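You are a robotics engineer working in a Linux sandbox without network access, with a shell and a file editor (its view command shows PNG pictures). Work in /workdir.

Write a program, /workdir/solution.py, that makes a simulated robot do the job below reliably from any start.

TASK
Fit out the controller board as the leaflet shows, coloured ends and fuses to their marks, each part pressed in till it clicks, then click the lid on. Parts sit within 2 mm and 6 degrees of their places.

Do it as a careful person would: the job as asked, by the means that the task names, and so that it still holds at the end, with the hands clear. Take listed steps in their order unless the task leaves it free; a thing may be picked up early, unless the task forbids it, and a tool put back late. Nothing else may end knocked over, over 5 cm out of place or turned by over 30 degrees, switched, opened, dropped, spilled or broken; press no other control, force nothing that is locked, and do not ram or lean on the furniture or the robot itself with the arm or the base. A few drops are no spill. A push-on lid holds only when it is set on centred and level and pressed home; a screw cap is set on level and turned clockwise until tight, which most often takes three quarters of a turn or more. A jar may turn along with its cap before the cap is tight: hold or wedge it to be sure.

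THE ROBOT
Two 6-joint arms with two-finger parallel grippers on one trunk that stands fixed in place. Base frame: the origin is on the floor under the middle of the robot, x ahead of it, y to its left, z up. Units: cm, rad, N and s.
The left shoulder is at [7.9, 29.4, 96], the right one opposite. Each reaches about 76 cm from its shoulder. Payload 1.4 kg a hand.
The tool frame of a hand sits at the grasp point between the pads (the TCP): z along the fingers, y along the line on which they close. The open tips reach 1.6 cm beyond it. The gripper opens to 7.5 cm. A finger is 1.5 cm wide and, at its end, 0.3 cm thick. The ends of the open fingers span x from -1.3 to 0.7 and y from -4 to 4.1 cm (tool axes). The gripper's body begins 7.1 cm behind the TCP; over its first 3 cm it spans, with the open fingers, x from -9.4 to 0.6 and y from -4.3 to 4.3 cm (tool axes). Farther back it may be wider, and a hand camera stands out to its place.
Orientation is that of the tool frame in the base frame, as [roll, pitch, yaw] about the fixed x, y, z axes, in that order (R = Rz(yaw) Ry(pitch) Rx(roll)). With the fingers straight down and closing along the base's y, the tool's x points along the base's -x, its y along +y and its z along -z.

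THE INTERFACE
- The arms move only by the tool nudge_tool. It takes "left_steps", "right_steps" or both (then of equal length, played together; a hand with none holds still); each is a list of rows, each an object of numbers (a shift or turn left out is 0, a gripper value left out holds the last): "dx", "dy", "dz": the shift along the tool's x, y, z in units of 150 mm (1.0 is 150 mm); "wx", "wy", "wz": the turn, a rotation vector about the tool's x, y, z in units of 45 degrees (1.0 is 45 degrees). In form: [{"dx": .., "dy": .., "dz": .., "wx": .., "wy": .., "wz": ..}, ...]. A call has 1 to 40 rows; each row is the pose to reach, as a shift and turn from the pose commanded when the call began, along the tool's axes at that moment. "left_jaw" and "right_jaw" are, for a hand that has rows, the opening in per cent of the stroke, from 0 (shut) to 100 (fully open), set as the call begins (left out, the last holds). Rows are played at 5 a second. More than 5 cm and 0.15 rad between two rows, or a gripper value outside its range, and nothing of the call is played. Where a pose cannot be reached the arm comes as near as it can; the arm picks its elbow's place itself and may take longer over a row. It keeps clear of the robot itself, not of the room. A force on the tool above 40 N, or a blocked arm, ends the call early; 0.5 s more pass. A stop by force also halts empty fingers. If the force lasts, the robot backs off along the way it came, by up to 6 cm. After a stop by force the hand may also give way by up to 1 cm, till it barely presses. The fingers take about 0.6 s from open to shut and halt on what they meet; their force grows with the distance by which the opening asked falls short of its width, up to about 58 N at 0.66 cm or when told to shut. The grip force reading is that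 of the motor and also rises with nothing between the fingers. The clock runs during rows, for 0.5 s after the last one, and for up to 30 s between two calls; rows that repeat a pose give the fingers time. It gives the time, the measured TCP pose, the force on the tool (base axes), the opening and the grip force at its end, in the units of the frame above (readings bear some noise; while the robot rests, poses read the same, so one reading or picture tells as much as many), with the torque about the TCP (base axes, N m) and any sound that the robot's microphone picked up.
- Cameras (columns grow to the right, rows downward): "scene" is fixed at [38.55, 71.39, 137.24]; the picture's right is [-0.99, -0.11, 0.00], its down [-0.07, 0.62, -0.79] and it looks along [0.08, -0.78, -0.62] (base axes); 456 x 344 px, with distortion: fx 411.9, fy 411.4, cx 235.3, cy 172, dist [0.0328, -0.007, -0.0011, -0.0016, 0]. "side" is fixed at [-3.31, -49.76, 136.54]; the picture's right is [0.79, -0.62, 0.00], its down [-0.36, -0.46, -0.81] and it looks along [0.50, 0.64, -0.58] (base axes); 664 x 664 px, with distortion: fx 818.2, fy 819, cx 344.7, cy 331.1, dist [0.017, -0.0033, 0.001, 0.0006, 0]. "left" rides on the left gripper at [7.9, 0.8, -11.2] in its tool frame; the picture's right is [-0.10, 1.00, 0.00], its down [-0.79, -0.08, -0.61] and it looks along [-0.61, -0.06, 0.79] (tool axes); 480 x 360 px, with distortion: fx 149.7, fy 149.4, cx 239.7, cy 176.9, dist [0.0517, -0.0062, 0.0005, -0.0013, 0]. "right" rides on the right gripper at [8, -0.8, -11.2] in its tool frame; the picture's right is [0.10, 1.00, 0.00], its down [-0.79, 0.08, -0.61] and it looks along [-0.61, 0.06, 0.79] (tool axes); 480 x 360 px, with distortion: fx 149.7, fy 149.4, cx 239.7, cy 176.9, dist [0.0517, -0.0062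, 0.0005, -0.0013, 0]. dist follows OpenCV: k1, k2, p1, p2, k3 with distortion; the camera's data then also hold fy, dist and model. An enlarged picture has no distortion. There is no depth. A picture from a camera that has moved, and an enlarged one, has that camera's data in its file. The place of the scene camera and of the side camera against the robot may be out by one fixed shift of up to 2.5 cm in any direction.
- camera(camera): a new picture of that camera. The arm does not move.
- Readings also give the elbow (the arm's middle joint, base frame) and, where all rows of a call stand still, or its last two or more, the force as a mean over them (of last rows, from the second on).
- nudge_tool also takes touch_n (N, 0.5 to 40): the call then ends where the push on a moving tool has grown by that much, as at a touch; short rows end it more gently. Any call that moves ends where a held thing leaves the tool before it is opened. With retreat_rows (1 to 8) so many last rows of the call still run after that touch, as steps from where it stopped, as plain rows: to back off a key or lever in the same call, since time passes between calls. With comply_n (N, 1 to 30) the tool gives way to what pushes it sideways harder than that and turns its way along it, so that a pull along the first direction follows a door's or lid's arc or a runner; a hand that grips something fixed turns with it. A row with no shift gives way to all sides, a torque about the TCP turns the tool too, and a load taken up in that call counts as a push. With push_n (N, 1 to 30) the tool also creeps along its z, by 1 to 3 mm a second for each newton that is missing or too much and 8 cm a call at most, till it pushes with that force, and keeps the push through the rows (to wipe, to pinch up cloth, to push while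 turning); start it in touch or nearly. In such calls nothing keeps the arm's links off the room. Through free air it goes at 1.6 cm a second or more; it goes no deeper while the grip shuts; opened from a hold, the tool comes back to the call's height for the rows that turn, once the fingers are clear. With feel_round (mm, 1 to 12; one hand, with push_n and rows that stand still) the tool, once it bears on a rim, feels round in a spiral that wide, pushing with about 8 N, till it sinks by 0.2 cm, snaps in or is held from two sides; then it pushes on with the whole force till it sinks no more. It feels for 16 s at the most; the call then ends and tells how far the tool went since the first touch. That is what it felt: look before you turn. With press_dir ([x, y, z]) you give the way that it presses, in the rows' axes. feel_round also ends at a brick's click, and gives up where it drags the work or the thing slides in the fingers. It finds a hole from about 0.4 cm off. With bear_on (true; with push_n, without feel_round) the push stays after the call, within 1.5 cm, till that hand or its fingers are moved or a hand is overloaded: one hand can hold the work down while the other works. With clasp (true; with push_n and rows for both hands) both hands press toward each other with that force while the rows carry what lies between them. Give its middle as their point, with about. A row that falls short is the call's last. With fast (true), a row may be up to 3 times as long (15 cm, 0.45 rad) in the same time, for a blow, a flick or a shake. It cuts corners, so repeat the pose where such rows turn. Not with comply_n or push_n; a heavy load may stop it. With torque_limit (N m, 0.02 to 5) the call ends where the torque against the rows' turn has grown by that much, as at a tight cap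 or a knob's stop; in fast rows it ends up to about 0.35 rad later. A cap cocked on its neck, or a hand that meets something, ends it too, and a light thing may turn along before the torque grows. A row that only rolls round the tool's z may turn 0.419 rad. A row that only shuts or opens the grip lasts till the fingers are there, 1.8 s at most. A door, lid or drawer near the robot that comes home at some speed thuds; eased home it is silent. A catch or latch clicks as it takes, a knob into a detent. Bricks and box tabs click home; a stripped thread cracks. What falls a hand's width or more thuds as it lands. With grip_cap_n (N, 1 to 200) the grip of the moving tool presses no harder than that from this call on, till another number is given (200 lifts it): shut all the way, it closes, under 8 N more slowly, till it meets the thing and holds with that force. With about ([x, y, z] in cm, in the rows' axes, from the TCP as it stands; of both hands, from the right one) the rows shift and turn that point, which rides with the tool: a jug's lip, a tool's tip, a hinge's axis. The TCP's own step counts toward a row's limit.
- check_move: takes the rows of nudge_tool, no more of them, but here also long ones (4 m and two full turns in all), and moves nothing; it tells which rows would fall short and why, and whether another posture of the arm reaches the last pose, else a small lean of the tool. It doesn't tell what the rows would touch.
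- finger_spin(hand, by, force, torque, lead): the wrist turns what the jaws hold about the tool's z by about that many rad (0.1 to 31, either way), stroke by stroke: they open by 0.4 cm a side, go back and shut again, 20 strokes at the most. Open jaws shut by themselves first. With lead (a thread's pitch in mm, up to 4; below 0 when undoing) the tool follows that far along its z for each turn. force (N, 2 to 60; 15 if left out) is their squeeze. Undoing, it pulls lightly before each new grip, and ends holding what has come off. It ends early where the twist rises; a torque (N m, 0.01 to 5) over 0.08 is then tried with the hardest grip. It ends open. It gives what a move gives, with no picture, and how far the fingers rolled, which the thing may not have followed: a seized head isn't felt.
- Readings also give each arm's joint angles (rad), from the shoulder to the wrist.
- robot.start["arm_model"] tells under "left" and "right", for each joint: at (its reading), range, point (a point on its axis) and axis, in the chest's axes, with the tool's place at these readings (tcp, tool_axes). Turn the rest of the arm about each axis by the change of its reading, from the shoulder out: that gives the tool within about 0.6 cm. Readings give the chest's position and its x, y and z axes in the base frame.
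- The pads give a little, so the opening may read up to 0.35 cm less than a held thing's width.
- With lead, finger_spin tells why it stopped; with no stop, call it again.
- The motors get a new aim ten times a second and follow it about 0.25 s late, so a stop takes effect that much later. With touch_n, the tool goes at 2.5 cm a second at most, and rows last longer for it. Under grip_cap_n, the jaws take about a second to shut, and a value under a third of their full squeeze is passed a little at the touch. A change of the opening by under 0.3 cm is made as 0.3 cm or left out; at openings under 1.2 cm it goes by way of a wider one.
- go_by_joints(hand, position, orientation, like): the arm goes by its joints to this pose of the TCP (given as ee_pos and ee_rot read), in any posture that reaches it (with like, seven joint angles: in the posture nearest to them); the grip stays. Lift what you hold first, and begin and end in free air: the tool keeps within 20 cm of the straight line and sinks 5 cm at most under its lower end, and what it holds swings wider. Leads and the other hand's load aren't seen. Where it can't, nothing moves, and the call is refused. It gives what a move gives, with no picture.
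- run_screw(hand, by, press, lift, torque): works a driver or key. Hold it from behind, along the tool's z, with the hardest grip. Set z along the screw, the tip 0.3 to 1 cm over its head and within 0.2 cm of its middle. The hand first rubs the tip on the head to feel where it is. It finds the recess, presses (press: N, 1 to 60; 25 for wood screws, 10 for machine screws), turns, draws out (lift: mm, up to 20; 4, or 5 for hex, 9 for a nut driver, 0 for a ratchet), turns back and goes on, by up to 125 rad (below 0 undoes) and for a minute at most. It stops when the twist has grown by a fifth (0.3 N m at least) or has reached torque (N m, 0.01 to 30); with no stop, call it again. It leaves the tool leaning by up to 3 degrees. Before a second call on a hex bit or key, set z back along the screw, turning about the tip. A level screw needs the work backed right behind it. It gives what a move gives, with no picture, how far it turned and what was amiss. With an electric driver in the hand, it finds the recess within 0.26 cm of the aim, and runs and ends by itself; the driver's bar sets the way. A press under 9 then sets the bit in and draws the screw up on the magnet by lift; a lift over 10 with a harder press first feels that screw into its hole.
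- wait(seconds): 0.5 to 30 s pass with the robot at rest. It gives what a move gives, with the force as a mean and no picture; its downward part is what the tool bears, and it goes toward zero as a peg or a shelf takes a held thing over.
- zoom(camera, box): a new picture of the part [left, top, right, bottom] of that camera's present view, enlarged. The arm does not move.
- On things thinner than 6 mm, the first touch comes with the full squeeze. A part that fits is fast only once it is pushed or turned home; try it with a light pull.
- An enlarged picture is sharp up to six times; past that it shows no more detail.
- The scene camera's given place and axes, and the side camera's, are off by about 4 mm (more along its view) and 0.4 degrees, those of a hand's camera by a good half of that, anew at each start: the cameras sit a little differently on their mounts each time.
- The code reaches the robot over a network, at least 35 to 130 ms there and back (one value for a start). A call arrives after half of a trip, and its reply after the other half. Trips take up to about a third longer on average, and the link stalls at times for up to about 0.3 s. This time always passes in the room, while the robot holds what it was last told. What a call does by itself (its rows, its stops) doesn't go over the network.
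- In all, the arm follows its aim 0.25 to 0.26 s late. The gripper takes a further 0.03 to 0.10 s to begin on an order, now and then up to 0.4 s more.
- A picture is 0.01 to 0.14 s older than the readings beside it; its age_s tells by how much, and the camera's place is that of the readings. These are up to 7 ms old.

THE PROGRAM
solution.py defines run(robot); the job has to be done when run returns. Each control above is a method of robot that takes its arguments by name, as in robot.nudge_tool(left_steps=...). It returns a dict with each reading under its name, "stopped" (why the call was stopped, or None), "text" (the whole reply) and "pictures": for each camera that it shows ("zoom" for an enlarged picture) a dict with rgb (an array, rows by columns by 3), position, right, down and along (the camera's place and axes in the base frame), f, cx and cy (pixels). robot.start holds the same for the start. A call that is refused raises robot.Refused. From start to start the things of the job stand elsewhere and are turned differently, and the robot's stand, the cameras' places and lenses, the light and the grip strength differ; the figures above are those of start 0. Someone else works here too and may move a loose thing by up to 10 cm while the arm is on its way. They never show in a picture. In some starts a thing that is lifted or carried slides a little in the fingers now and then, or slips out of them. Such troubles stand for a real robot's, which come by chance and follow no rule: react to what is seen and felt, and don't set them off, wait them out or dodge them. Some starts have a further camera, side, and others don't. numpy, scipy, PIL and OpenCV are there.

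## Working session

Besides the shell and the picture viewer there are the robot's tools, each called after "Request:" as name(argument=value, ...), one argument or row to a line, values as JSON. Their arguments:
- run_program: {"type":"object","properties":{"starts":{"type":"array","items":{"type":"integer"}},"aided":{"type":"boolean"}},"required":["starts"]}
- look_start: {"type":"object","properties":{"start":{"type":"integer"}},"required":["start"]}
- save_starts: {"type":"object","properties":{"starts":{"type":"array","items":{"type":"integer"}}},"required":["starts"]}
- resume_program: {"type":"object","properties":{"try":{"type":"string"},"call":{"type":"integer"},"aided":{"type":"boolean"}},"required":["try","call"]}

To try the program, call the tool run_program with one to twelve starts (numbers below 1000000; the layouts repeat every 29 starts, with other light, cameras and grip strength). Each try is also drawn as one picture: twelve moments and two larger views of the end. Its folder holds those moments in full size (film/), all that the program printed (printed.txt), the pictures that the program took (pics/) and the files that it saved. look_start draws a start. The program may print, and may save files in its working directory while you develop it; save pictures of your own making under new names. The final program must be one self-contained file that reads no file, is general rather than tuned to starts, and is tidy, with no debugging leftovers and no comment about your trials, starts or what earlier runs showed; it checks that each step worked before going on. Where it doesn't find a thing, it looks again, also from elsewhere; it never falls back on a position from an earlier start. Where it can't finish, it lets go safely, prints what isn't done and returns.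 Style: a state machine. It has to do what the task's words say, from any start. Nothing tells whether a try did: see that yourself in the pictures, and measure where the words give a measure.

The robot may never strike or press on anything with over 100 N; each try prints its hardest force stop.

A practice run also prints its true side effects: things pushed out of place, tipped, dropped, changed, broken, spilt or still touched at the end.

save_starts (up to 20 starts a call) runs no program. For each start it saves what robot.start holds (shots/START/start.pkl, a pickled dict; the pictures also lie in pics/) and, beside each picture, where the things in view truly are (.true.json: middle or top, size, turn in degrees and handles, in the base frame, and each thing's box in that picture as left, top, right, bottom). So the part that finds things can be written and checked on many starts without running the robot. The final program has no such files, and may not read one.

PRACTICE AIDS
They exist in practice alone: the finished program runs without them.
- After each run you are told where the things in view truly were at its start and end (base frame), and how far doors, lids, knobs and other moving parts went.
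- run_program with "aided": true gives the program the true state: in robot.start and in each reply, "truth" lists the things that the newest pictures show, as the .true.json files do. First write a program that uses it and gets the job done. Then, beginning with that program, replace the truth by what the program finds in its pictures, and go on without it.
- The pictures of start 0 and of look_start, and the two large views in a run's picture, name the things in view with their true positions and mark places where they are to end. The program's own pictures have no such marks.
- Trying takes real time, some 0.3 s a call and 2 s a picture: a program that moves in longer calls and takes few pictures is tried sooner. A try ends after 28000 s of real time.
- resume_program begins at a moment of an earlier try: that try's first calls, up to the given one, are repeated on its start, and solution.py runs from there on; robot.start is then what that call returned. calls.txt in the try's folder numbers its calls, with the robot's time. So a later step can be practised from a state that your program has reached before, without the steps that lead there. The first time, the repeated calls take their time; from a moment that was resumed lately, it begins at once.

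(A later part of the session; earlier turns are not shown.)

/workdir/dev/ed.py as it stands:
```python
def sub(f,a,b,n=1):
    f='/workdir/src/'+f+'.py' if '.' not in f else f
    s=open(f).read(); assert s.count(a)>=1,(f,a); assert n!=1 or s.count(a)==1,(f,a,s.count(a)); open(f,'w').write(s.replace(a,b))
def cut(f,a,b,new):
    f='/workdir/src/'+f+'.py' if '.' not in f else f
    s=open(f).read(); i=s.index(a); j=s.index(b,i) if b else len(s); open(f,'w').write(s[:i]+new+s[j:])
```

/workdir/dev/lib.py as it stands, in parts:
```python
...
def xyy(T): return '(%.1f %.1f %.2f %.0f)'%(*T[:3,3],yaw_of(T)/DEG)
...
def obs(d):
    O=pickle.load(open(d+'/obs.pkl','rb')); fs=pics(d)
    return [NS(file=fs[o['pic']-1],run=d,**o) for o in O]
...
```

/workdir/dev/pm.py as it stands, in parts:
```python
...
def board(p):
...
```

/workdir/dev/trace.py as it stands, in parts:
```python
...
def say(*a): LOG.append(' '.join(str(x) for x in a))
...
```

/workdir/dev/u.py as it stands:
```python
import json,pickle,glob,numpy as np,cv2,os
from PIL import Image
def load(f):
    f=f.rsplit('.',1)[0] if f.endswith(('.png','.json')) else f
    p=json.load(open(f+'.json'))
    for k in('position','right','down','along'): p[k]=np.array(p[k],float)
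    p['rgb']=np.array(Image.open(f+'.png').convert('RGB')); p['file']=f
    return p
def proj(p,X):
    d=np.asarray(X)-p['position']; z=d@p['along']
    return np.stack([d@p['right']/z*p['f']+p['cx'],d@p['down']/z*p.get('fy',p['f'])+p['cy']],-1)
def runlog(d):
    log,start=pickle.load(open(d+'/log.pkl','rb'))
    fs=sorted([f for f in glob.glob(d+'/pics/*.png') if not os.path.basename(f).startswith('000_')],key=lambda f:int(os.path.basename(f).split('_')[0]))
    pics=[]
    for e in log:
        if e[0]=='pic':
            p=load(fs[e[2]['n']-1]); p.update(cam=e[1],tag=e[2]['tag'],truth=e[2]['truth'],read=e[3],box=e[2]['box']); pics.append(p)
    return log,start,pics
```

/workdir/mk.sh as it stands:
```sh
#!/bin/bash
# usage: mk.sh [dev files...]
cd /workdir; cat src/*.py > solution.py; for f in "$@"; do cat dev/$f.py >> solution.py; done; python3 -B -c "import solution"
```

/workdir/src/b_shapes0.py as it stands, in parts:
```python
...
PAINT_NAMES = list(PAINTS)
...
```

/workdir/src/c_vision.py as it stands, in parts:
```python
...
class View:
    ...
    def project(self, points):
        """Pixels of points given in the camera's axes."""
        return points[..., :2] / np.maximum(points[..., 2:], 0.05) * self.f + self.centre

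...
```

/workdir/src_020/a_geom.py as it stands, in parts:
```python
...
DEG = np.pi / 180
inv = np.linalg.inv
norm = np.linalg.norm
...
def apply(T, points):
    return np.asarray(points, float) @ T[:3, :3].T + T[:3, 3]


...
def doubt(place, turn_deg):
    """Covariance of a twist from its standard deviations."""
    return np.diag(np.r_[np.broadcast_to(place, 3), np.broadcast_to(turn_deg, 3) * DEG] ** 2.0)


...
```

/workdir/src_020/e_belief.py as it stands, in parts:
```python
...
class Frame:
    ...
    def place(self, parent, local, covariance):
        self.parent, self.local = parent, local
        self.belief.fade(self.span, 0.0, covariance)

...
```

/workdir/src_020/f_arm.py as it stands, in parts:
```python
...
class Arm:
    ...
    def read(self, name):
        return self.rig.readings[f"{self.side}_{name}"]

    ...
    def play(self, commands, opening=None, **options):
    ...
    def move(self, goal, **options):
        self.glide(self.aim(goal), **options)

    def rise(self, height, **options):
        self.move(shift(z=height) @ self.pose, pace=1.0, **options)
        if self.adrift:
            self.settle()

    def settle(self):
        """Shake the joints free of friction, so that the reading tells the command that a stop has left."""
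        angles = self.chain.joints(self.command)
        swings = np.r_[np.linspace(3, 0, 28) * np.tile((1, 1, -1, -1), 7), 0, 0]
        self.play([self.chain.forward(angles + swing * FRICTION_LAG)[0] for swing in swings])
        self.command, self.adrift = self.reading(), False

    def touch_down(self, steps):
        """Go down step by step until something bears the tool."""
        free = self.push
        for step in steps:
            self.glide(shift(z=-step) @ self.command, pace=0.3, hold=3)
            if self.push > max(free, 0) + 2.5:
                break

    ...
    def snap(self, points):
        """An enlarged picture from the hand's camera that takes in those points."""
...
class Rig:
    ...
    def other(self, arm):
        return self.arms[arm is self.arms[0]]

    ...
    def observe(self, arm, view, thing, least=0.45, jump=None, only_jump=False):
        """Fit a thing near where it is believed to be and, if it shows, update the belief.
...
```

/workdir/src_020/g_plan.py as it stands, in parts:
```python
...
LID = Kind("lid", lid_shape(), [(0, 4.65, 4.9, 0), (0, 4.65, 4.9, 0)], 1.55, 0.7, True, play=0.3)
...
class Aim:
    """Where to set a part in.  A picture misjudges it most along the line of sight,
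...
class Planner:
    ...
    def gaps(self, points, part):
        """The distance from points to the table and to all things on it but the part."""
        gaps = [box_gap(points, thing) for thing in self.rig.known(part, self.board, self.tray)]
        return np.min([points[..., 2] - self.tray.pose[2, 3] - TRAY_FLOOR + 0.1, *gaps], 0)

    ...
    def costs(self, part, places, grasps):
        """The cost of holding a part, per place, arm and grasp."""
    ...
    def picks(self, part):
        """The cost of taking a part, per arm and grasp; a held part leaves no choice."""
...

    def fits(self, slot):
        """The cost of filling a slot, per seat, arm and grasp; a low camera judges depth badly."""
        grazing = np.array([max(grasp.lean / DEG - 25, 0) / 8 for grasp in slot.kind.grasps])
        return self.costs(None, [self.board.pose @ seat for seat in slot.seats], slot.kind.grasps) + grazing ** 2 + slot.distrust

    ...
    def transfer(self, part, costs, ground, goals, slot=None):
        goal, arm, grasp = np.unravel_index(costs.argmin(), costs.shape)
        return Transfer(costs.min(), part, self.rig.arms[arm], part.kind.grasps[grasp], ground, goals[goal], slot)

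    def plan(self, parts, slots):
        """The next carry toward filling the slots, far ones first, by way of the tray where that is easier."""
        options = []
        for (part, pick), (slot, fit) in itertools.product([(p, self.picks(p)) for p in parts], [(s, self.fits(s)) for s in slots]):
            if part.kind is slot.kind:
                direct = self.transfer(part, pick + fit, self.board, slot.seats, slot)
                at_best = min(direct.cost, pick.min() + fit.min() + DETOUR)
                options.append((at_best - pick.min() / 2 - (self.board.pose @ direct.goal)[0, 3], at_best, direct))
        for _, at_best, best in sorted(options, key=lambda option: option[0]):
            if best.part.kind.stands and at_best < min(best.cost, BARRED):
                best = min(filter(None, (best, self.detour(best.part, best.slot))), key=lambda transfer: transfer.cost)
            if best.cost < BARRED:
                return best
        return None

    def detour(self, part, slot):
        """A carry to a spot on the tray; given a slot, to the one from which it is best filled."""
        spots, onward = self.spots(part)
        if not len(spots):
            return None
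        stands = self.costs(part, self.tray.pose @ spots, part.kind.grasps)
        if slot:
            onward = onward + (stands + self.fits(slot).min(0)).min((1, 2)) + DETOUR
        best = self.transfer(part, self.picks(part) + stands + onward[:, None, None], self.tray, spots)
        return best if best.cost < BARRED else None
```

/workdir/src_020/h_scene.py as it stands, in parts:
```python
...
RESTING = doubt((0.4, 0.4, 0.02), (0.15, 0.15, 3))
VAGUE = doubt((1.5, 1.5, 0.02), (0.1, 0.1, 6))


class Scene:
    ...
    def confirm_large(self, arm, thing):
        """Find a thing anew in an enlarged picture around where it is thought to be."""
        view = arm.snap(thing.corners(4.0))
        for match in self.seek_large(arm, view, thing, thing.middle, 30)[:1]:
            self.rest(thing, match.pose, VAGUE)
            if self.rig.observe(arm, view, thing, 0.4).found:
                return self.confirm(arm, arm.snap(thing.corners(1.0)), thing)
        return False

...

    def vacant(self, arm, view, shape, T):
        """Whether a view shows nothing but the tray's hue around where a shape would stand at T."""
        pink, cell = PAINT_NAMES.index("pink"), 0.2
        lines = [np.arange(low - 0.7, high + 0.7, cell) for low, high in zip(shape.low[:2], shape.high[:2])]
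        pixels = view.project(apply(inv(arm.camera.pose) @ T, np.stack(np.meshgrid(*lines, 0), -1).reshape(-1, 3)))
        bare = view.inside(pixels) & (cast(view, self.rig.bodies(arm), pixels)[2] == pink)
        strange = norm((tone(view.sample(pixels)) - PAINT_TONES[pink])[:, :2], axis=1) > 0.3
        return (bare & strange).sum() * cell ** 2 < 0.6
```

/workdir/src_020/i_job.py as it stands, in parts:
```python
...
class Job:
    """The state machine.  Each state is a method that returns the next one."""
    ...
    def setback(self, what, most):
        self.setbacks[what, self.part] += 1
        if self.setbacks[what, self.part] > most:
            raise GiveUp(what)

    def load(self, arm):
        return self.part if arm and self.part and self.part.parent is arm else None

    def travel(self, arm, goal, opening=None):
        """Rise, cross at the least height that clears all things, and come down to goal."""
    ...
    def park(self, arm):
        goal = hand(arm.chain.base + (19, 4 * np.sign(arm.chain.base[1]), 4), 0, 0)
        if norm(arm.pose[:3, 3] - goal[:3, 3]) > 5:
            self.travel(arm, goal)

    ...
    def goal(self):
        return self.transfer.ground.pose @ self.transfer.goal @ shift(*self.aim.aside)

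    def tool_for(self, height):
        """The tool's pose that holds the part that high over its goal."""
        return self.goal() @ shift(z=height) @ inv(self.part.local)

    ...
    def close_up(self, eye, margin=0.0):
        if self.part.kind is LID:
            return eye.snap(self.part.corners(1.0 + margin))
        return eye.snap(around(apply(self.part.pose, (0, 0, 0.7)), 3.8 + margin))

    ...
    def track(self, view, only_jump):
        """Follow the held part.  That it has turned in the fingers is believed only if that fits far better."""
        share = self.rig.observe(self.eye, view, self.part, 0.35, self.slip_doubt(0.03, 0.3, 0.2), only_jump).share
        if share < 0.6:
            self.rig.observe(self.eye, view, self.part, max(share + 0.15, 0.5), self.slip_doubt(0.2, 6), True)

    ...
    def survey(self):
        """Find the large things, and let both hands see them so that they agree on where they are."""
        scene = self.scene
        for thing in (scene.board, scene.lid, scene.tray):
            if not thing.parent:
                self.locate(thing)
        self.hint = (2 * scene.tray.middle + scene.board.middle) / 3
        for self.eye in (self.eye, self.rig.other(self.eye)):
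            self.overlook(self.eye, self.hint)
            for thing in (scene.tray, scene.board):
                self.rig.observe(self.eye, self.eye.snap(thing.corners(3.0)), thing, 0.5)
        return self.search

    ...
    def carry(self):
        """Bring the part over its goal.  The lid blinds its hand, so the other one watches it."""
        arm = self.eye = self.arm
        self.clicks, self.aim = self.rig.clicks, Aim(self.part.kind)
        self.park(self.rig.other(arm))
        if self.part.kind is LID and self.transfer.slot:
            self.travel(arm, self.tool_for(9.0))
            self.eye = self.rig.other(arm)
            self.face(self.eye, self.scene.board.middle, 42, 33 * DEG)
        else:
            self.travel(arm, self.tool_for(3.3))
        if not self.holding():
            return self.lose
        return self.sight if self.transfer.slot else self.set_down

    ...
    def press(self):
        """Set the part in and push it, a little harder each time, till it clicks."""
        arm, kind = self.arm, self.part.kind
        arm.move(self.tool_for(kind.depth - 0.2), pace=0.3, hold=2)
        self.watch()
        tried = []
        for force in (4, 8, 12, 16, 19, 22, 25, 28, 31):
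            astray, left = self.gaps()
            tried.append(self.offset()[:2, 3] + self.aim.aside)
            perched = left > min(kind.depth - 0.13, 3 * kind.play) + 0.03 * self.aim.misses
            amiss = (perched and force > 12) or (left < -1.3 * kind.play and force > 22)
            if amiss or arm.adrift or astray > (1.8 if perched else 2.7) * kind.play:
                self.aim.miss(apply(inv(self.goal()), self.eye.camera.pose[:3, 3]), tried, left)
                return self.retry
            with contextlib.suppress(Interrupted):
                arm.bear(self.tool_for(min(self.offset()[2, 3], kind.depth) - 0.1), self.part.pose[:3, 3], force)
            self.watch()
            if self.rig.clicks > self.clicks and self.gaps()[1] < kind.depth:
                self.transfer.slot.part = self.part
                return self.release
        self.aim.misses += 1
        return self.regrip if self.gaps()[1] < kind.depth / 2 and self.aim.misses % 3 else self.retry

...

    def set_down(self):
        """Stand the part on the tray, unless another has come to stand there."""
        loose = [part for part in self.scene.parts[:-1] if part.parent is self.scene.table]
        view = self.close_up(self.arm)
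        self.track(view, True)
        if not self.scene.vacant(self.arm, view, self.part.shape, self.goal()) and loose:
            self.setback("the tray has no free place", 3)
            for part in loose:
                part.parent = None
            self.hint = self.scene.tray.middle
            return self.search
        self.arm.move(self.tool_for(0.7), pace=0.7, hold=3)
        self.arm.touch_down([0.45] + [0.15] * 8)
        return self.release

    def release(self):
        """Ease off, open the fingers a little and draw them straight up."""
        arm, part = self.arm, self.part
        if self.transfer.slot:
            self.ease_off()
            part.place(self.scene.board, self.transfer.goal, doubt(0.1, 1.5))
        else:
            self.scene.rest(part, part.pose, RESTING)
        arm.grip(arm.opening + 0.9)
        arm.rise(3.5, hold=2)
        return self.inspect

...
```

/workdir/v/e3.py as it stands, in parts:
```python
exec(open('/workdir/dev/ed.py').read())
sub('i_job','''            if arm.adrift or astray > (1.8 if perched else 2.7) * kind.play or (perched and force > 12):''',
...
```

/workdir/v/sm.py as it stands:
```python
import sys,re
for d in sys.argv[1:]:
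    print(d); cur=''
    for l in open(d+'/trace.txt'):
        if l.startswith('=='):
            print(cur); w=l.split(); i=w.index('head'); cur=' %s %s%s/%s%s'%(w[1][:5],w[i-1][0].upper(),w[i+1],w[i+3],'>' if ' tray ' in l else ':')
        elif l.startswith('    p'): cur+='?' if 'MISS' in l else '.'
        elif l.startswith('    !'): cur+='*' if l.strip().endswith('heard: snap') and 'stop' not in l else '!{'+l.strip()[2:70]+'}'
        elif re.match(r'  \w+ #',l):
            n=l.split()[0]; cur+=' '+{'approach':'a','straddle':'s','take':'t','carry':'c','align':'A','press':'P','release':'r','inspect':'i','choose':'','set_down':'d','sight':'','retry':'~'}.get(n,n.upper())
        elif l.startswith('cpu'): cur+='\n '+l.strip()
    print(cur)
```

```bash
cd /workdir && python3 - <<'E'
exec(open('dev/ed.py').read())
sub('h_scene','''VAGUE = doubt((1.5, 1.5, 0.02), (0.1, 0.1, 6))
''','''VAGUE = doubt((1.5, 1.5, 0.02), (0.1, 0.1, 6))
PROPPED = doubt(1.2, (5, 5, 1))
''')
sub('h_scene','''            if self.rig.observe(arm, view, thing, 0.4).found:
                return self.confirm''','''            if self.rig.observe(arm, view, thing, 0.4, PROPPED if thing is self.lid else None).found:
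                return self.confirm''')
sub('i_job','''        for thing in (scene.board, scene.lid, scene.tray):
            if not thing.parent:''','''        large = (scene.board, scene.lid, scene.tray)
        for thing in large:
            if not thing.parent:''')
sub('i_job','''            for thing in (scene.tray, scene.board):
''','''            for thing in large[::-1]:
''')
sub('i_job','''        tried = []
        for force in''','''        tried, first = [], self.gaps()[1]
        for force in''')
sub('i_job','''            amiss = (perched and force > 12) or''','''            amiss = (perched and force > (16 if left < first - 0.07 else 12)) or''')
sub('i_job','''        else:
            self.travel(arm, self.tool_for(3.3))
''','''        else:
            self.travel(arm, self.tool_for(3.3 if self.transfer.slot or self.part.kind is LID else 6.5))
''')
cut('i_job','    def set_down(self):','    def release(self):','''    def set_down(self):
        """Stand the part on the tray, unless another has come to stand there."""
        arm, part = self.arm, self.part
        loose = [thing for thing in self.scene.parts if thing.parent is self.scene.table]
        if loose and not self.scene.vacant(arm, part.shape, self.goal()):
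            self.setback("the tray has no free place", 3)
            for thing in loose:
                thing.parent = None
            return self.survey
        arm.move(self.tool_for(1.5), hold=2)
        self.track(self.close_up(arm), True)
        arm.move(self.tool_for(0.7), pace=0.7, hold=3)
        arm.touch_down([0.45] + [0.15] * 8)
        return self.release

''')
cut('h_scene','    def vacant(self','        bare = ','''    def vacant(self, arm, shape, T):
        """Whether a picture shows nothing but the tray's hue around where a shape would stand at T."""
        pink, cell = PAINT_NAMES.index("pink"), 0.2
        lines = [np.arange(low - 0.7, high + 0.7, cell) for low, high in zip(shape.low[:2], shape.high[:2])]
        points = apply(T, np.stack(np.meshgrid(*lines, 0), -1).reshape(-1, 3))
        view = arm.snap(points)
        pixels = view.project(apply(inv(arm.camera.pose), points))
''')
E
cat > dev/lidonly.py <<'E'

# ---- dev: all small parts are already fitted; drop the lid in mid-carry a few times
_search=Job.search
def search(self):
    slots=[s for st in self.steps[:-1] for s in st]
    for s,p in zip(slots,self.scene.parts):
        if not s.part: s.part=p; p.place(self.scene.board,s.seats[0],doubt(0.1,1.5))
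    return self.choose
Job.search=search
FRACS=list(DROP_FRACS)
_carry=Job.carry
def carry(self):
    if not (FRACS and self.transfer.slot): return _carry(self)
    arm=self.arm; play=arm.play; fr=FRACS.pop(0); self.setbacks.clear(); say('  DROP',fr)
    def p(rows,**k):
        arm.play=lambda *a,**k:None
        far=[norm(T[:2,3]-rows[0][:2,3]) for T in rows]; n=max(1,int(np.searchsorted(far,fr*far[-1]))-2)
        play(rows[:n]); play(rows[n:n+3],opening=arm.opening+0.5)
    self.aim=Aim(self.part.kind); self.park(self.rig.other(arm)); arm.play=p
    try: self.travel(arm,self.tool_for(9.0))
    finally: del arm.play
    arm.rise(3.0)
    return self.lose
Job.carry=carry
E
echo "DROP_FRACS=[0.15,0.3,0.3,0.4,0.6,0.9]" > dev/fr.py; ./mk.sh fr lidonly trace; grep -n "== lid" -A1 runs/020_start{87,83,81,92}/trace.txt
```

```text
runs/020_start87/trace.txt:393:== lid right head 0 lean 20 cost 3.5 at [ 48.2 -16.2  74.4] to tray [47.5 -4.1]
runs/020_start87/trace.txt-394-  approach #497
--
runs/020_start87/trace.txt:409:== lid left head 180 lean 25 cost 1.0 at [47.7 -3.9 74.4] to slot [57.5 21.1]
runs/020_start87/trace.txt-410-  approach #519
--
runs/020_start83/trace.txt:475:== lid right head 0 lean 40 cost 7.9 at [ 48.7 -27.5  74.4] to slot [53.3 11.4]
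runs/020_start83/trace.txt-476-  approach #626
--
runs/020_start81/trace.txt:447:== lid right head 0 lean 15 cost 2.9 at [ 46.2 -16.5  74.4] to tray [46.  -4.5]
runs/020_start81/trace.txt-448-  approach #576
--
runs/020_start81/trace.txt:463:== lid left head -90 lean 25 cost 0.3 at [46.2 -4.5 74.4] to slot [45.  20.7]
runs/020_start81/trace.txt-464-  approach #596
--
runs/020_start92/trace.txt:540:== lid right head -90 lean 10 cost 6.9 at [ 50.1 -25.9  74.5] to tray [49.  -9.6]
runs/020_start92/trace.txt-541-  approach #727
--
runs/020_start92/trace.txt:556:== lid left head 180 lean 35 cost 2.7 at [49.  -9.4 74.5] to slot [56.5 10.5]
runs/020_start92/trace.txt-557-  approach #748
```

Request:
resume_program(
  try="020_start87",
  call=518,
)

```text
start 87: the program crashed; ended at 890 s after 0 calls; force stops 0; side effects: none; picture: runs/021_start87/film.png
truly, at the start (base frame, cm): controller board middle [57.7, 21.3, 75.0], turned 0.0 degrees; motor driver middle [56.6, 5.5, 75.6], turned -86.0 degrees; motor driver middle [56.9, 0.5, 75.6], turned -86.0 degrees; motor driver middle [57.2, -4.5, 75.6], turned -86.0 degrees; motor driver middle [51.8, 5.2, 75.6], turned -86.0 degrees; motor driver middle [52.1, 0.2, 75.6], turned -86.0 degrees; red blade fuse middle [37.6, 4.3, 75.4], turned -86.0 degrees; blue blade fuse middle [38.0, -0.7, 75.4], turned -86.0 degrees; terminal block middle [46.5, 4.8, 75.4], turned -86.0 degrees; terminal block middle [46.8, -0.1, 75.4], turned -86.0 degrees; plug-in relay middle [51.8, -4.8, 75.8], turned -86.0 degrees; radio module middle [41.7, -5.5, 75.3], turned -86.0 degrees; fan lid middle [48.5, -16.1, 77.5], turned 4.0 degrees; folded teal t-shirt middle [49.1, -38.5, 77.1], turned -89.0 degrees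; purple t-shirt middle [45.8, 45.9, 77.9], its own corners (two of the hem, then the upper outer ends) [[49.0, 50.0, 74.5], [46.5, 45.1, 74.5], [34.6, 44.8, 74.5], [41.9, 48.4, 74.5]], the middle of its top edge [43.4, 46.7, 81.3], 16% lying open; folded teal t-shirt middle [50.0, -39.2, 75.0], turned -91.0 degrees
truly, at the end (base frame, cm): controller board middle [57.7, 21.3, 75.0], turned 0.0 degrees; motor driver middle [57.7, 25.1, 76.4], turned 0.0 degrees; motor driver middle [51.3, 25.1, 76.4], turned 1.0 degrees; motor driver middle [54.5, 25.1, 76.4], turned 1.0 degrees; motor driver middle [64.1, 25.2, 76.4], turned 0.0 degrees; motor driver middle [60.9, 25.2, 76.4], turned 0.0 degrees; red blade fuse middle [51.4, 21.1, 76.1], turned 0.0 degrees; blue blade fuse middle [55.0, 21.1, 76.1], turned 0.0 degrees; terminal block middle [54.9, 17.2, 76.1], turned 1.0 degrees; terminal block middle [51.3, 17.2, 76.1], turned 1.0 degrees; plug-in relay middle [59.1, 19.2, 76.6], turned 1.0 degrees; radio module middle [63.7, 19.3, 76.1], turned 1.0 degrees; fan lid middle [47.8, -3.7, 77.5], turned 94.0 degrees; antistatic tray middle [48.0, -7.8, 74.6], turned -86.0 degrees; purple t-shirt middle [45.8, 45.9, 77.9], its own corners (two of the hem, then the upper outer ends) [[49.0, 50.0, 74.5], [46.5, 45.1, 74.5], [34.6, 44.8, 74.5], [41.9, 48.4, 74.5]], the middle of its top edge [43.4, 46.7, 81.3], 16% lying open; laundry basket middle [45.8, 47.0, 77.5], turned -90.0 degrees
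Traceback (most recent call last):
  File "solution.py", line 1827, in run
    try: _run(robot)
         ~~~~^^^^^^^
  File "solution.py", line 1739, in run
    Job(robot).run()
    ~~~^^^^^^^
  File "solution.py", line 1315, in __init__
    self.rig = Rig(robot)
               ~~~^^^^^^^
  File "solution.py", line 938, in __init__
    self.arms = [Arm(self, side) for side in ("left", "right")]
                 ~~~^^^^^^^^^^^^
  File "solution.py", line 792, in __init__
    self.lens = rig.robot.start["pictures"][side]
                ~~~~~~~~~~~~~~~~~~~~~~~~~~~^^^^^^
KeyError: 'left'
```

```bash
cd /workdir && grep -n "start\[" src/*.py && python3 - <<'E'
import pickle
s,_=pickle.load(open('runs/020_start87/rec.pkl','rb'))
s2,_=pickle.load(open('runs/020_start83/rec.pkl','rb'))
print(s['arm_model']==s2['arm_model'], list(s))
open('dev/resume.py','w').write('''

# ---- dev: begin at a moment of an earlier try
_init=Job.__init__
def _init2(self,robot):
    st=robot.start
    st.setdefault('arm_model',%r)
    st['pictures']={k:robot.robot.camera(camera=k)['pictures'][k] for k in ('left','right')}
    _init(self,robot); robot.npic+=2
    for arm in self.rig.arms: arm.settle()
Job.__init__=_init2
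'''%(s['arm_model'],))
E
./mk.sh fr lidonly resume trace; sed -n '515,520p' runs/020_start87/calls.txt | cut -c1-100
```

```text
src/d_kin.py:10:        model = start["arm_model"][side]
src/d_kin.py:11:        chest = pose(np.array(start["chest axes"]).T, start["chest position"])
src/f_arm.py:26:        self.lens = rig.robot.start["pictures"][side]
src/h_scene.py:14:        level = rig.robot.start["chest position"][2] - TABLE_BELOW_CHEST
False ['stopped', 'text', 'time', 'left_ee_pos', 'left_ee_rot', 'left_wrist_force', 'left_torque', 'left_grip_width', 'left_gripper_force', 'left_joint angles', 'left_elbow', 'right_ee_pos', 'right_ee_rot', 'right_wrist_force', 'right_torque', 'right_grip_width', 'right_gripper_force', 'right_joint angles', 'right_elbow', 'chest position', 'chest axes', 'pictures', 'arm_model']
515 884.9 s nudge_tool
516 886.2 s nudge_tool
517 887.8 s nudge_tool
518 890.0 s nudge_tool
519 890.0 s zoom
520 896.7 s nudge_tool
```

```bash
cd /workdir && cat src/d_kin.py; python3 - <<'E'
import pickle
for n in (87,83):
    s,_=pickle.load(open('runs/020_start%d/rec.pkl'%n,'rb')); print(s['chest position'],str(s['arm_model']['left'])[:500])
E
```

```text
# ----------------------------------------------------------------------------- kinematics

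TURNING = [0, 1, 3, 4, 5, 6]


class Chain:
    """The six turning joints of an arm: base, shoulder, elbow, wrist pitch, wrist yaw, roll."""

    def __init__(self, start, side):
        model = start["arm_model"][side]
        chest = pose(np.array(start["chest axes"]).T, start["chest position"])
        self.at = np.array(model["at"])[TURNING]
        self.range = np.array(model["range"])[TURNING]
        self.points = apply(chest, np.array(model["point"])[TURNING])
        axes = np.array(model["axis"])[TURNING] @ chest[:3, :3].T
        self.axes = axes / norm(axes, axis=1)[:, None]
        u, _, vt = np.linalg.svd(np.array(model["tool_axes"]).T)
        self.tool = chest @ pose(u @ vt, model["tcp"])
        self.base, self.reserve = self.points[0], 1.15
        along = np.linalg.lstsq(np.c_[self.axes[4], -self.axes[5]], self.points[5] - self.points[4], rcond=None)[0]
        wrist = self.points[5] + along[1] * self.axes[5]
        self.wrist = apply(inv(self.tool), wrist)
        ahead = np.cross(self.axes[1], (0, 0, 1))
        self.heading = np.arctan2(ahead[1], ahead[0])
        joints = (np.array([*self.points[1:4], wrist]) - self.base) @ (ahead + (0, 0, 1j))
        self.shoulder, self.links = joints[0], np.diff(joints)
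        self.pointing = self.tool[:3, 2] @ (ahead + (0, 0, 1j))

    def forward(self, q):
        """The tool's pose, and per joint the twist of the tool (its own axes) for a unit turn."""
        T, lines = np.eye(4), []
        for point, axis, angle in zip(self.points, self.axes, q - self.at):
            lines.append((apply(T, point), T[:3, :3] @ axis))
            turn = rotation(axis * angle)
            T = T @ pose(turn, point - turn @ point)
        T = T @ self.tool
        points, axes = np.array(lines).transpose(1, 0, 2)
        return T, np.c_[np.cross(axes, T[:3, 3] - points) @ T[:3, :3], axes @ T[:3, :3]].T

    def inverse(self, T):
        """Joint angles (elbow up) for poses of the tool, and the reach (cm) left to spare."""
        R = T[..., :3, :3]
        wrist = R @ self.wrist + T[..., :3, 3] - self.base
        heading = np.arctan2(wrist[..., 1], wrist[..., 0])
        zero = np.zeros_like(heading)
        ahead = np.stack([np.cos(heading), np.sin(heading), zero], -1)
        side = np.stack([-np.sin(heading), np.cos(heading), zero], -1)
        pointing = (R[..., 2] * ahead).sum(-1) + 1j * R[..., 2, 2]
        pitch = np.angle(pointing / self.pointing)
        goal = (norm(wrist[..., :2], axis=-1) + 1j * wrist[..., 2]
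                - self.links[2] * np.exp(1j * pitch) - self.shoulder)
        upper, fore, far = abs(self.links[0]), abs(self.links[1]), abs(goal)
        rise = np.arccos(np.clip((upper ** 2 + far ** 2 - fore ** 2) / (2 * upper * far), -1, 1))
        elbow = upper * np.exp(1j * (np.angle(goal) + rise))
        first, second = np.angle(elbow / self.links[0]), np.angle((goal - elbow) / self.links[1])
        now, then = (side[..., None] * R).sum(-2), self.axes[1] @ self.tool[:3, :3]
        yaw = np.arcsin(np.clip(now[..., 2], -1, 1)) - np.arcsin(then[2])
        roll = np.arctan2(now[..., 0], now[..., 1]) - np.arctan2(then[0], then[1])
        yaw_sense = np.sign(np.cross(self.axes[4], self.tool[:3, 2]) @ self.axes[1])
        change = np.stack([wrap(heading - self.heading) * np.sign(self.axes[0, 2]), -first,
                           wrap(first - second), wrap(second - pitch), yaw * yaw_sense,
                           roll * np.sign(self.axes[5] @ self.tool[:3, 2])], -1)
        return self.at + change, upper + fore - far

    def joints(self, T):
        """The inverse for one pose, polished so that forward gives that pose back."""
        q = self.inverse(T)[0]
        for _ in range(2):
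            here, rates = self.forward(q)
            scale = np.array([1, 1, 1, 25, 25, 25])
            rates = rates * scale[:, None]
            q = q + np.linalg.solve(rates.T @ rates + 0.3 * np.eye(6), rates.T @ (scale * twist_of(inv(here) @ T)))
        return q

    def slack(self, T, offsets):
        """Room that poses leave to the arm's limits and to the trunk, in cm or tenths of a rad."""
        q, spare = self.inverse(T)
        to_ends = np.minimum(q - offsets - self.range[:, 0], self.range[:, 1] - q + offsets).min(-1)
        wrist = T[..., :3, :3] @ self.wrist + T[..., :3, 3] - self.base
        return np.min([spare + 0.8 - self.reserve, 10 * to_ends, np.maximum(wrist[..., 0] - 19.0, wrist[..., 2] - 9.0)], 0)

    def beware(self, T):
        """A nearly straight elbow makes friction read as a great force, so after a stop there it is kept more bent."""
        self.reserve += 0.3 * (self.inverse(T)[1] < self.reserve + 0.6)

    def bent(self, T):
        """The pose, leant a little and then drawn in, as far as it takes to keep the elbow from straightening."""
        inward = (self.base - apply(T, self.wrist)) * (1, 1, 0)
        inward /= norm(inward)
        short = max(0.0, self.reserve - self.inverse(T)[1])
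        lean = min(short, 1.3)
        tip = apply(T, (0, 0, 2.5))
        return shift(*tip + (short - lean) * inward) @ spin(*np.cross((0, 0, lean / norm(self.wrist)), inward)) @ shift(*-tip) @ T


[0.0, -0.01, 96.0] {'at': [0.28955, 0.24539, 0.0, 1.63084, 1.25856, 1.56486, 0.28152], 'range': [[-2.58309, 3.01942], [-1.53589, 2.05949], [0.0, 0.0], [0.03491, 3.05433], [-1.53589, 1.53589], [0.03491, 3.10669], [-2.05949, 2.05949]], 'point': [[6.0, 30.0, -4.09], [7.92, 29.43, 0.0], [7.92, 29.43, 0.0], [14.06, 27.6, 25.61], [38.18, 20.41, 23.97], [42.02, 19.27, 16.59], [38.25, 20.37, 13.04]], 'axis': [[0.0, 0.0, -1.0], [0.2856, 0.9584, 0.0], [0.0, 0.0, 0.0], [0.2856, 0.9584, 0.0], [0.2856, 0.9584, 0.0], [0.9583, -
[-0.01, 0.01, 96.0] {'at': [0.6182, 0.41033, 0.0, 1.40953, 1.31336, 1.56382, 0.60737], 'range': [[-2.58309, 3.01942], [-1.53589, 2.05949], [0.0, 0.0], [0.03491, 3.05433], [-1.53589, 1.53589], [0.03491, 3.10669], [-2.05949, 2.05949]], 'point': [[6.0, 30.0, -4.09], [7.63, 28.84, 0.0], [7.63, 28.84, 0.0], [16.21, 22.74, 24.21], [36.77, 8.12, 23.98], [40.04, 5.79, 16.62], [36.83, 8.05, 13.05]], 'axis': [[0.0, 0.0, -1.0], [0.5795, 0.8149, 0.0], [0.0, 0.0, 0.0], [0.5795, 0.8149, 0.0], [0.5795, 0.8149, 0.0], [0.8149, -0.5
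```

Request:
resume_program(
  try="020_start87",
  call=518,
)

```text
start 87: the program ran to its end; ended at 1311 s after 231 calls; force stops 0; side effects: none; picture: runs/022_start87/film.png
truly, at the start (base frame, cm): controller board middle [57.7, 21.3, 75.0], turned 0.0 degrees; motor driver middle [56.6, 5.5, 75.6], turned -86.0 degrees; motor driver middle [56.9, 0.5, 75.6], turned -86.0 degrees; motor driver middle [57.2, -4.5, 75.6], turned -86.0 degrees; motor driver middle [51.8, 5.2, 75.6], turned -86.0 degrees; motor driver middle [52.1, 0.2, 75.6], turned -86.0 degrees; red blade fuse middle [37.6, 4.3, 75.4], turned -86.0 degrees; blue blade fuse middle [38.0, -0.7, 75.4], turned -86.0 degrees; terminal block middle [46.5, 4.8, 75.4], turned -86.0 degrees; terminal block middle [46.8, -0.1, 75.4], turned -86.0 degrees; plug-in relay middle [51.8, -4.8, 75.8], turned -86.0 degrees; radio module middle [41.7, -5.5, 75.3], turned -86.0 degrees; fan lid middle [48.5, -16.1, 77.5], turned 4.0 degrees; folded teal t-shirt middle [49.1, -38.5, 77.1], turned -89.0 degrees; purple t-shirt middle [45.8, 45.9, 77.9], its own corners (two of the hem, then the upper outer ends) [[49.0, 50.0, 74.5], [46.5, 45.1, 74.5], [34.6, 44.8, 74.5], [41.9, 48.4, 74.5]], the middle of its top edge [43.4, 46.7, 81.3], 16% lying open; folded teal t-shirt middle [50.0, -39.2, 75.0], turned -91.0 degrees
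truly, at the end (base frame, cm): controller board middle [57.7, 21.3, 75.0], turned 0.0 degrees; motor driver middle [57.7, 25.1, 76.4], turned 0.0 degrees; motor driver middle [51.3, 25.1, 76.4], turned 1.0 degrees; motor driver middle [54.5, 25.1, 76.4], turned 1.0 degrees; motor driver middle [64.1, 25.2, 76.4], turned 0.0 degrees; motor driver middle [60.9, 25.2, 76.4], turned 0.0 degrees; red blade fuse middle [51.4, 21.1, 76.1], turned 0.0 degrees; blue blade fuse middle [55.0, 21.1, 76.1], turned 1.0 degrees; terminal block middle [54.9, 17.2, 76.1], turned 1.0 degrees; terminal block middle [51.3, 17.2, 76.1], turned 1.0 degrees; plug-in relay middle [59.1, 19.2, 76.6], turned 1.0 degrees; radio module middle [63.7, 19.3, 76.1], turned 1.0 degrees; fan lid middle [54.1, 13.6, 79.2], turned -178.0 degrees; purple t-shirt middle [45.8, 45.9, 77.9], its own corners (two of the hem, then the upper outer ends) [[49.0, 50.0, 74.5], [46.5, 45.1, 74.5], [34.6, 44.8, 74.5], [41.9, 48.4, 74.5]], the middle of its top edge [43.4, 46.7, 81.3], 16% lying open; folded teal t-shirt middle [49.1, -38.5, 77.1], turned -89.0 degrees; laundry basket middle [45.8, 47.0, 77.5], turned -90.0 degrees
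Stopped: no lid can be found and brought to its place.
Not fitted: lid
```

```bash
cd /workdir && python3 v/sm.py runs/022_start87; cut -c1-150 runs/022_start87/trace.txt | grep -A8 "DROP" | grep -v "lose\|forget\|survey"; tail -24 runs/022_start87/trace.txt | cut -c1-150
```

```text
runs/022_start87
 CALIBRATE.. SURVEY............ SEARCH 
 lid L180/30: a. s.... t. c LOSE FORGET SURVEY........ SEARCH 
 lid L180/25: a. s... t. c LOSE FORGET SURVEY........ SEARCH 
 lid L180/20: a. s... t. c LOSE FORGET SURVEY........ SEARCH 
 lid L180/20: a. s...... t. c LOSE FORGET SURVEY........ SEARCH 
 lid L180/20: a. s.... t. c LOSE FORGET SURVEY........ SEARCH 
 lid L180/20: a. s... t. c LOSE FORGET SURVEY........ SEARCH  SURVEY...... SEARCH  PUT_BACK  FINISH
 cpu 24.222314902 pics 115
  DROP 0.15
    p28 lid 0.93/152 tool[39.36 21.45 16.74|21.9 -24.3 81.4] F[-6. -4. -2.] w7.47
    p29 lid 0.92/253 tool[39.37 21.48 16.73|21.9 -24.3 81.4] F[-6. -4. -2.] w7.47
    p30 other 0.91/60 at(48.1 -8.1 73.90 94)
    p31 lid 0.96/172 tool[39.49 21.43 16.74|21.8 -24.2 81.5] F[-7. -5. -3.] w7.47
    p32 board 0.80/337
--
  DROP 0.3
    p42 lid 0.95/197 tool[ 7.08  6.01 16.05| 3.0 -5.8 38.4] F[-5.  4. -3.] w7.47
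    p43 lid 0.94/334 tool[ 7.06  5.96 15.92| 3.1 -5.7 38.4] F[-5.  4. -3.] w7.47
    p44 other 0.89/51 at(48.2 -8.0 73.99 94)
    p45 lid 0.93/213 tool[ 7.56  3.81 15.76| 2.6 -6.6 40.1] F[-6.  4. -3.] w7.47
    p46 board 0.86/214
--
  DROP 0.3
    p56 lid 0.92/148 tool[ 6.96  4.68 16.13| 0.8 -1.3 32.0] F[-5.  4. -2.] w7.47
    p57 lid 0.94/344 tool[ 6.93  4.65 16.06| 0.9 -1.3 31.8] F[-5.  4. -2.] w7.47
    p58 other 0.88/50 at(48.2 -7.9 74.09 95)
    p59 lid 0.91/131 tool[ 7.06  3.21 15.85| 0.8 -2.2 33.5] F[-6.  4. -3.] w7.47
    p60 board 0.87/212
--
  DROP 0.4
    p73 lid 0.95/163 tool[ 7.94  3.00 16.04| 1.4 -1.4 18.3] F[-5.  4. -3.] w7.47
    p74 lid 0.92/375 tool[ 7.85  2.84 15.96| 2.0 -1.5 18.1] F[-5.  4. -3.] w7.47
    p75 other 0.82/41 at(48.1 -7.8 74.14 95)
    p76 lid 0.94/175 tool[ 6.08  2.70 15.82| 0.1 -1.8 16.8] F[-6.  5. -3.] w7.47
    p77 board 0.79/159
--
  DROP 0.6
    p88 lid 0.92/173 tool[ 8.62  0.19 15.79| 2.1 -1.4  1.0] F[-5.  3. -3.] w7.47
    p89 lid 0.86/391 tool[ 8.58  0.18 15.79| 2.3 -1.5  1.1] F[-5.  3. -3.] w7.47
    p90 other 0.96/47 at(48.1 -7.7 74.12 95)
    p91 lid 0.93/172 tool[ 5.57  4.50 16.07| 2.1 -1.2 -4.7] F[-6.  4. -3.] w7.47
    p92 board 0.86/166
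--
  DROP 0.9
    p102 lid 0.90/129 tool[-6.11  2.59 15.59| 9.7  2.2 157.5] F[-7.  2. -3.] w7.47
    p103 lid 0.89/213 tool[-6.05  2.55 15.47| 9.9  2.1 157.4] F[-7.  2. -3.] w7.47
    p104 other 0.98/59 at(48.2 -7.7 74.10 95)
    p105 lid 0.91/127 tool[-10.09 -7.02 16.08| 8.0  2.3 144.3] F[-6.  4. -3.] w7.47
    p106 board 0.77/114
  survey #205
    p102 lid 0.90/129 tool[-6.11  2.59 15.59| 9.7  2.2 157.5] F[-7.  2. -3.] w7.47
    p103 lid 0.89/213 tool[-6.05  2.55 15.47| 9.9  2.1 157.4] F[-7.  2. -3.] w7.47
    p104 other 0.98/59 at(48.2 -7.7 74.10 95)
    p105 lid 0.91/127 tool[-10.09 -7.02 16.08| 8.0  2.3 144.3] F[-6.  4. -3.] w7.47
    p106 board 0.77/114
    p107 other 0.92/56 at(48.2 -7.7 74.09 95)
    p108 lid 0.86/209 tool[-28.47 22.12 17.06|37.9  1.5 171.7] F[-4. -3. -1.] w7.47
    p109 board 0.62/15
  search #219
  choose #219
  survey #219
    p110 other 0.94/62 at(48.2 -7.7 74.05 95)
    p111 lid 0.86/211 tool[-28.43 22.12 17.04|37.9  1.4 171.8] F[-1. -0. -2.] w7.47
    p112 board 0.65/15
    p113 other 0.98/55 at(48.2 -7.7 74.06 95)
    p114 lid 0.91/117 tool[-9.39 -7.00 15.68| 7.3  1.9 145.9] F[-6.  4. -3.] w7.47
    p115 board 0.73/98
  search #228
  choose #228
  put_back #228
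  choose #228
  finish #228
cpu 24.222314902 pics 115
```

```bash
cd /workdir && python3 - <<'E'
exec(open('dev/ed.py').read())
sub('g_plan','def fits(self, slot):','def fits(self, slot, part):')
sub('g_plan','self.costs(None, [self.board.pose','self.costs(part, [self.board.pose')
sub('g_plan','''        for (part, pick), (slot, fit) in itertools.product([(p, self.picks(p)) for p in parts], [(s, self.fits(s)) for s in slots]):
''','''        picks, fits = [(part, self.picks(part)) for part in parts], [(slot, self.fits(slot, parts[0])) for slot in slots]
        for (part, pick), (slot, fit) in itertools.product(picks, fits):
''')
sub('g_plan','self.fits(slot).min(0)','self.fits(slot, part).min(0)')
E
echo "DROP_FRACS=[0.75,0.9,1.0,0.5,1.0]" > dev/fr.py; ./mk.sh fr lidonly resume trace; sed -n '593,597p' runs/020_start81/calls.txt | cut -c1-100
```

```text
593 990.7 s nudge_tool
594 992.1 s nudge_tool
595 994.3 s nudge_tool
596 994.4 s zoom
597 1000.8 s nudge_tool
```

Request:
resume_program(
  try="020_start81",
  call=595,
)

```text
start 81: the program ran to its end; ended at 1400 s after 223 calls; force stops 0; side effects: none; picture: runs/023_start81/film.png
truly, at the start (base frame, cm): controller board middle [44.8, 20.8, 75.0], turned 97.0 degrees; motor driver middle [55.3, 4.9, 75.6], turned -88.0 degrees; motor driver middle [55.5, -0.1, 75.6], turned -88.0 degrees; motor driver middle [55.7, -5.1, 75.6], turned -88.0 degrees; motor driver middle [50.6, 4.7, 75.6], turned -88.0 degrees; motor driver middle [50.7, -0.3, 75.6], turned -88.0 degrees; red blade fuse middle [36.4, 4.2, 75.4], turned -88.0 degrees; blue blade fuse middle [36.5, -0.8, 75.4], turned -88.0 degrees; terminal block middle [45.3, 4.5, 75.4], turned -88.0 degrees; terminal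 block middle [45.4, -0.5, 75.4], turned -88.0 degrees; plug-in relay middle [50.2, -5.3, 75.8], turned -88.0 degrees; radio module middle [40.1, -5.7, 75.3], turned -88.0 degrees; fan lid middle [46.6, -16.4, 77.5], turned 2.0 degrees; antistatic tray middle [46.3, -8.1, 74.6], turned -88.0 degrees; folded teal t-shirt middle [44.1, -38.5, 77.1], turned -89.0 degrees; folded teal t-shirt middle [45.0, -39.2, 75.0], turned -91.0 degrees
truly, at the end (base frame, cm): controller board middle [44.8, 20.9, 75.0], turned 97.0 degrees; motor driver middle [41.0, 20.4, 76.4], turned 97.0 degrees; motor driver middle [40.3, 26.8, 76.4], turned 98.0 degrees; motor driver middle [40.6, 23.6, 76.4], turned 98.0 degrees; motor driver middle [41.8, 14.1, 76.4], turned 97.0 degrees; motor driver middle [41.4, 17.3, 76.4], turned 98.0 degrees; red blade fuse middle [45.7, 14.5, 76.1], turned -83.0 degrees; blue blade fuse middle [45.3, 18.2, 76.1], turned -83.0 degrees; terminal block middle [49.2, 18.6, 76.1], turned 97.0 degrees; terminal block middle [49.6, 15.0, 76.1], turned 97.0 degrees; plug-in relay middle [46.8, 22.5, 76.6], turned -83.0 degrees; radio module middle [46.2, 27.1, 76.1], turned 97.0 degrees; fan lid middle [44.8, 20.9, 78.0], turned 97.0 degrees; purple t-shirt middle [40.8, 45.9, 77.9], its own corners (two of the hem, then the upper outer ends) [[44.0, 50.0, 74.5], [41.5, 45.1, 74.5], [29.6, 44.8, 74.5], [36.9, 48.4, 74.5]], the middle of its top edge [38.4, 46.7, 81.3], 16% lying open; folded teal t-shirt middle [44.1, -38.5, 77.1], turned -89.0 degrees; laundry basket middle [40.8, 47.0, 77.5], turned -90.0 degrees
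All parts and the lid have clicked in.
```

```bash
cd /workdir && python3 v/sm.py runs/023_start81; grep -n "  ! " runs/023_start81/trace.txt; cat > v/t67.py <<'E'
exec(open('/workdir/dev/lib.py').read())
O=obs(sys.argv[1]); ims=[];L=[]
for o in O:
    if o.state=='approach' and o.name=='lid':
        T=o.cam@o.T; print(o.pic,xyy(T),'tilt %.1f'%(np.arccos(T[2,2])/DEG),o.share)
E
python3 v/t67.py runs/023_start81;python3 v/t67.py runs/022_start87
```

```text
runs/023_start81
 CALIBRATE.. SURVEY............ SEARCH 
 lid L-90/25: a. s... t. c LOSE FORGET SURVEY........ SEARCH 
 lid L180/15: a. s... t. c LOSE FORGET SURVEY....?... SEARCH 
 lid L180/10: a. s... t. c LOSE FORGET SURVEY....?... SEARCH 
 lid L180/10: a. s... t. c LOSE FORGET SURVEY....?... SEARCH 
 lid L180/10: a. s.... t. c LOSE FORGET SURVEY....?... SEARCH 
 lid L180/10: a. s.... t. c . A... P......*. r i.  FINISH
 cpu 28.929610968000002 pics 108
164:    ! 214 heard: snap
20 (46.2 -4.8 74.96 92) tilt 0.5 0.8577777777777778
34 (46.0 8.6 75.87 92) tilt 8.2 0.8909090909090909
48 (46.4 15.9 75.79 94) tilt 4.0 0.9585798816568047
62 (45.1 16.7 76.34 84) tilt 7.8 0.9373297002724795
76 (45.1 15.7 76.26 82) tilt 8.0 0.9228571428571428
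91 (42.2 18.0 75.78 86) tilt 7.8 0.9020771513353115
21 (47.8 -3.9 74.30 94) tilt 0.1 0.9601769911504425
36 (47.4 -3.0 74.26 96) tilt 0.0 0.9617021276595744
50 (48.4 1.0 74.84 108) tilt 1.2 0.9625
64 (48.9 1.5 74.77 114) tilt 0.8 0.9713114754098361
81 (49.8 4.6 74.77 132) tilt 1.9 0.9757085020242915
96 (50.4 8.5 74.86 153) tilt 2.9 0.9698492462311558
```

```bash
cd /workdir && ./mk.sh trace
```

```text
(no output)
```

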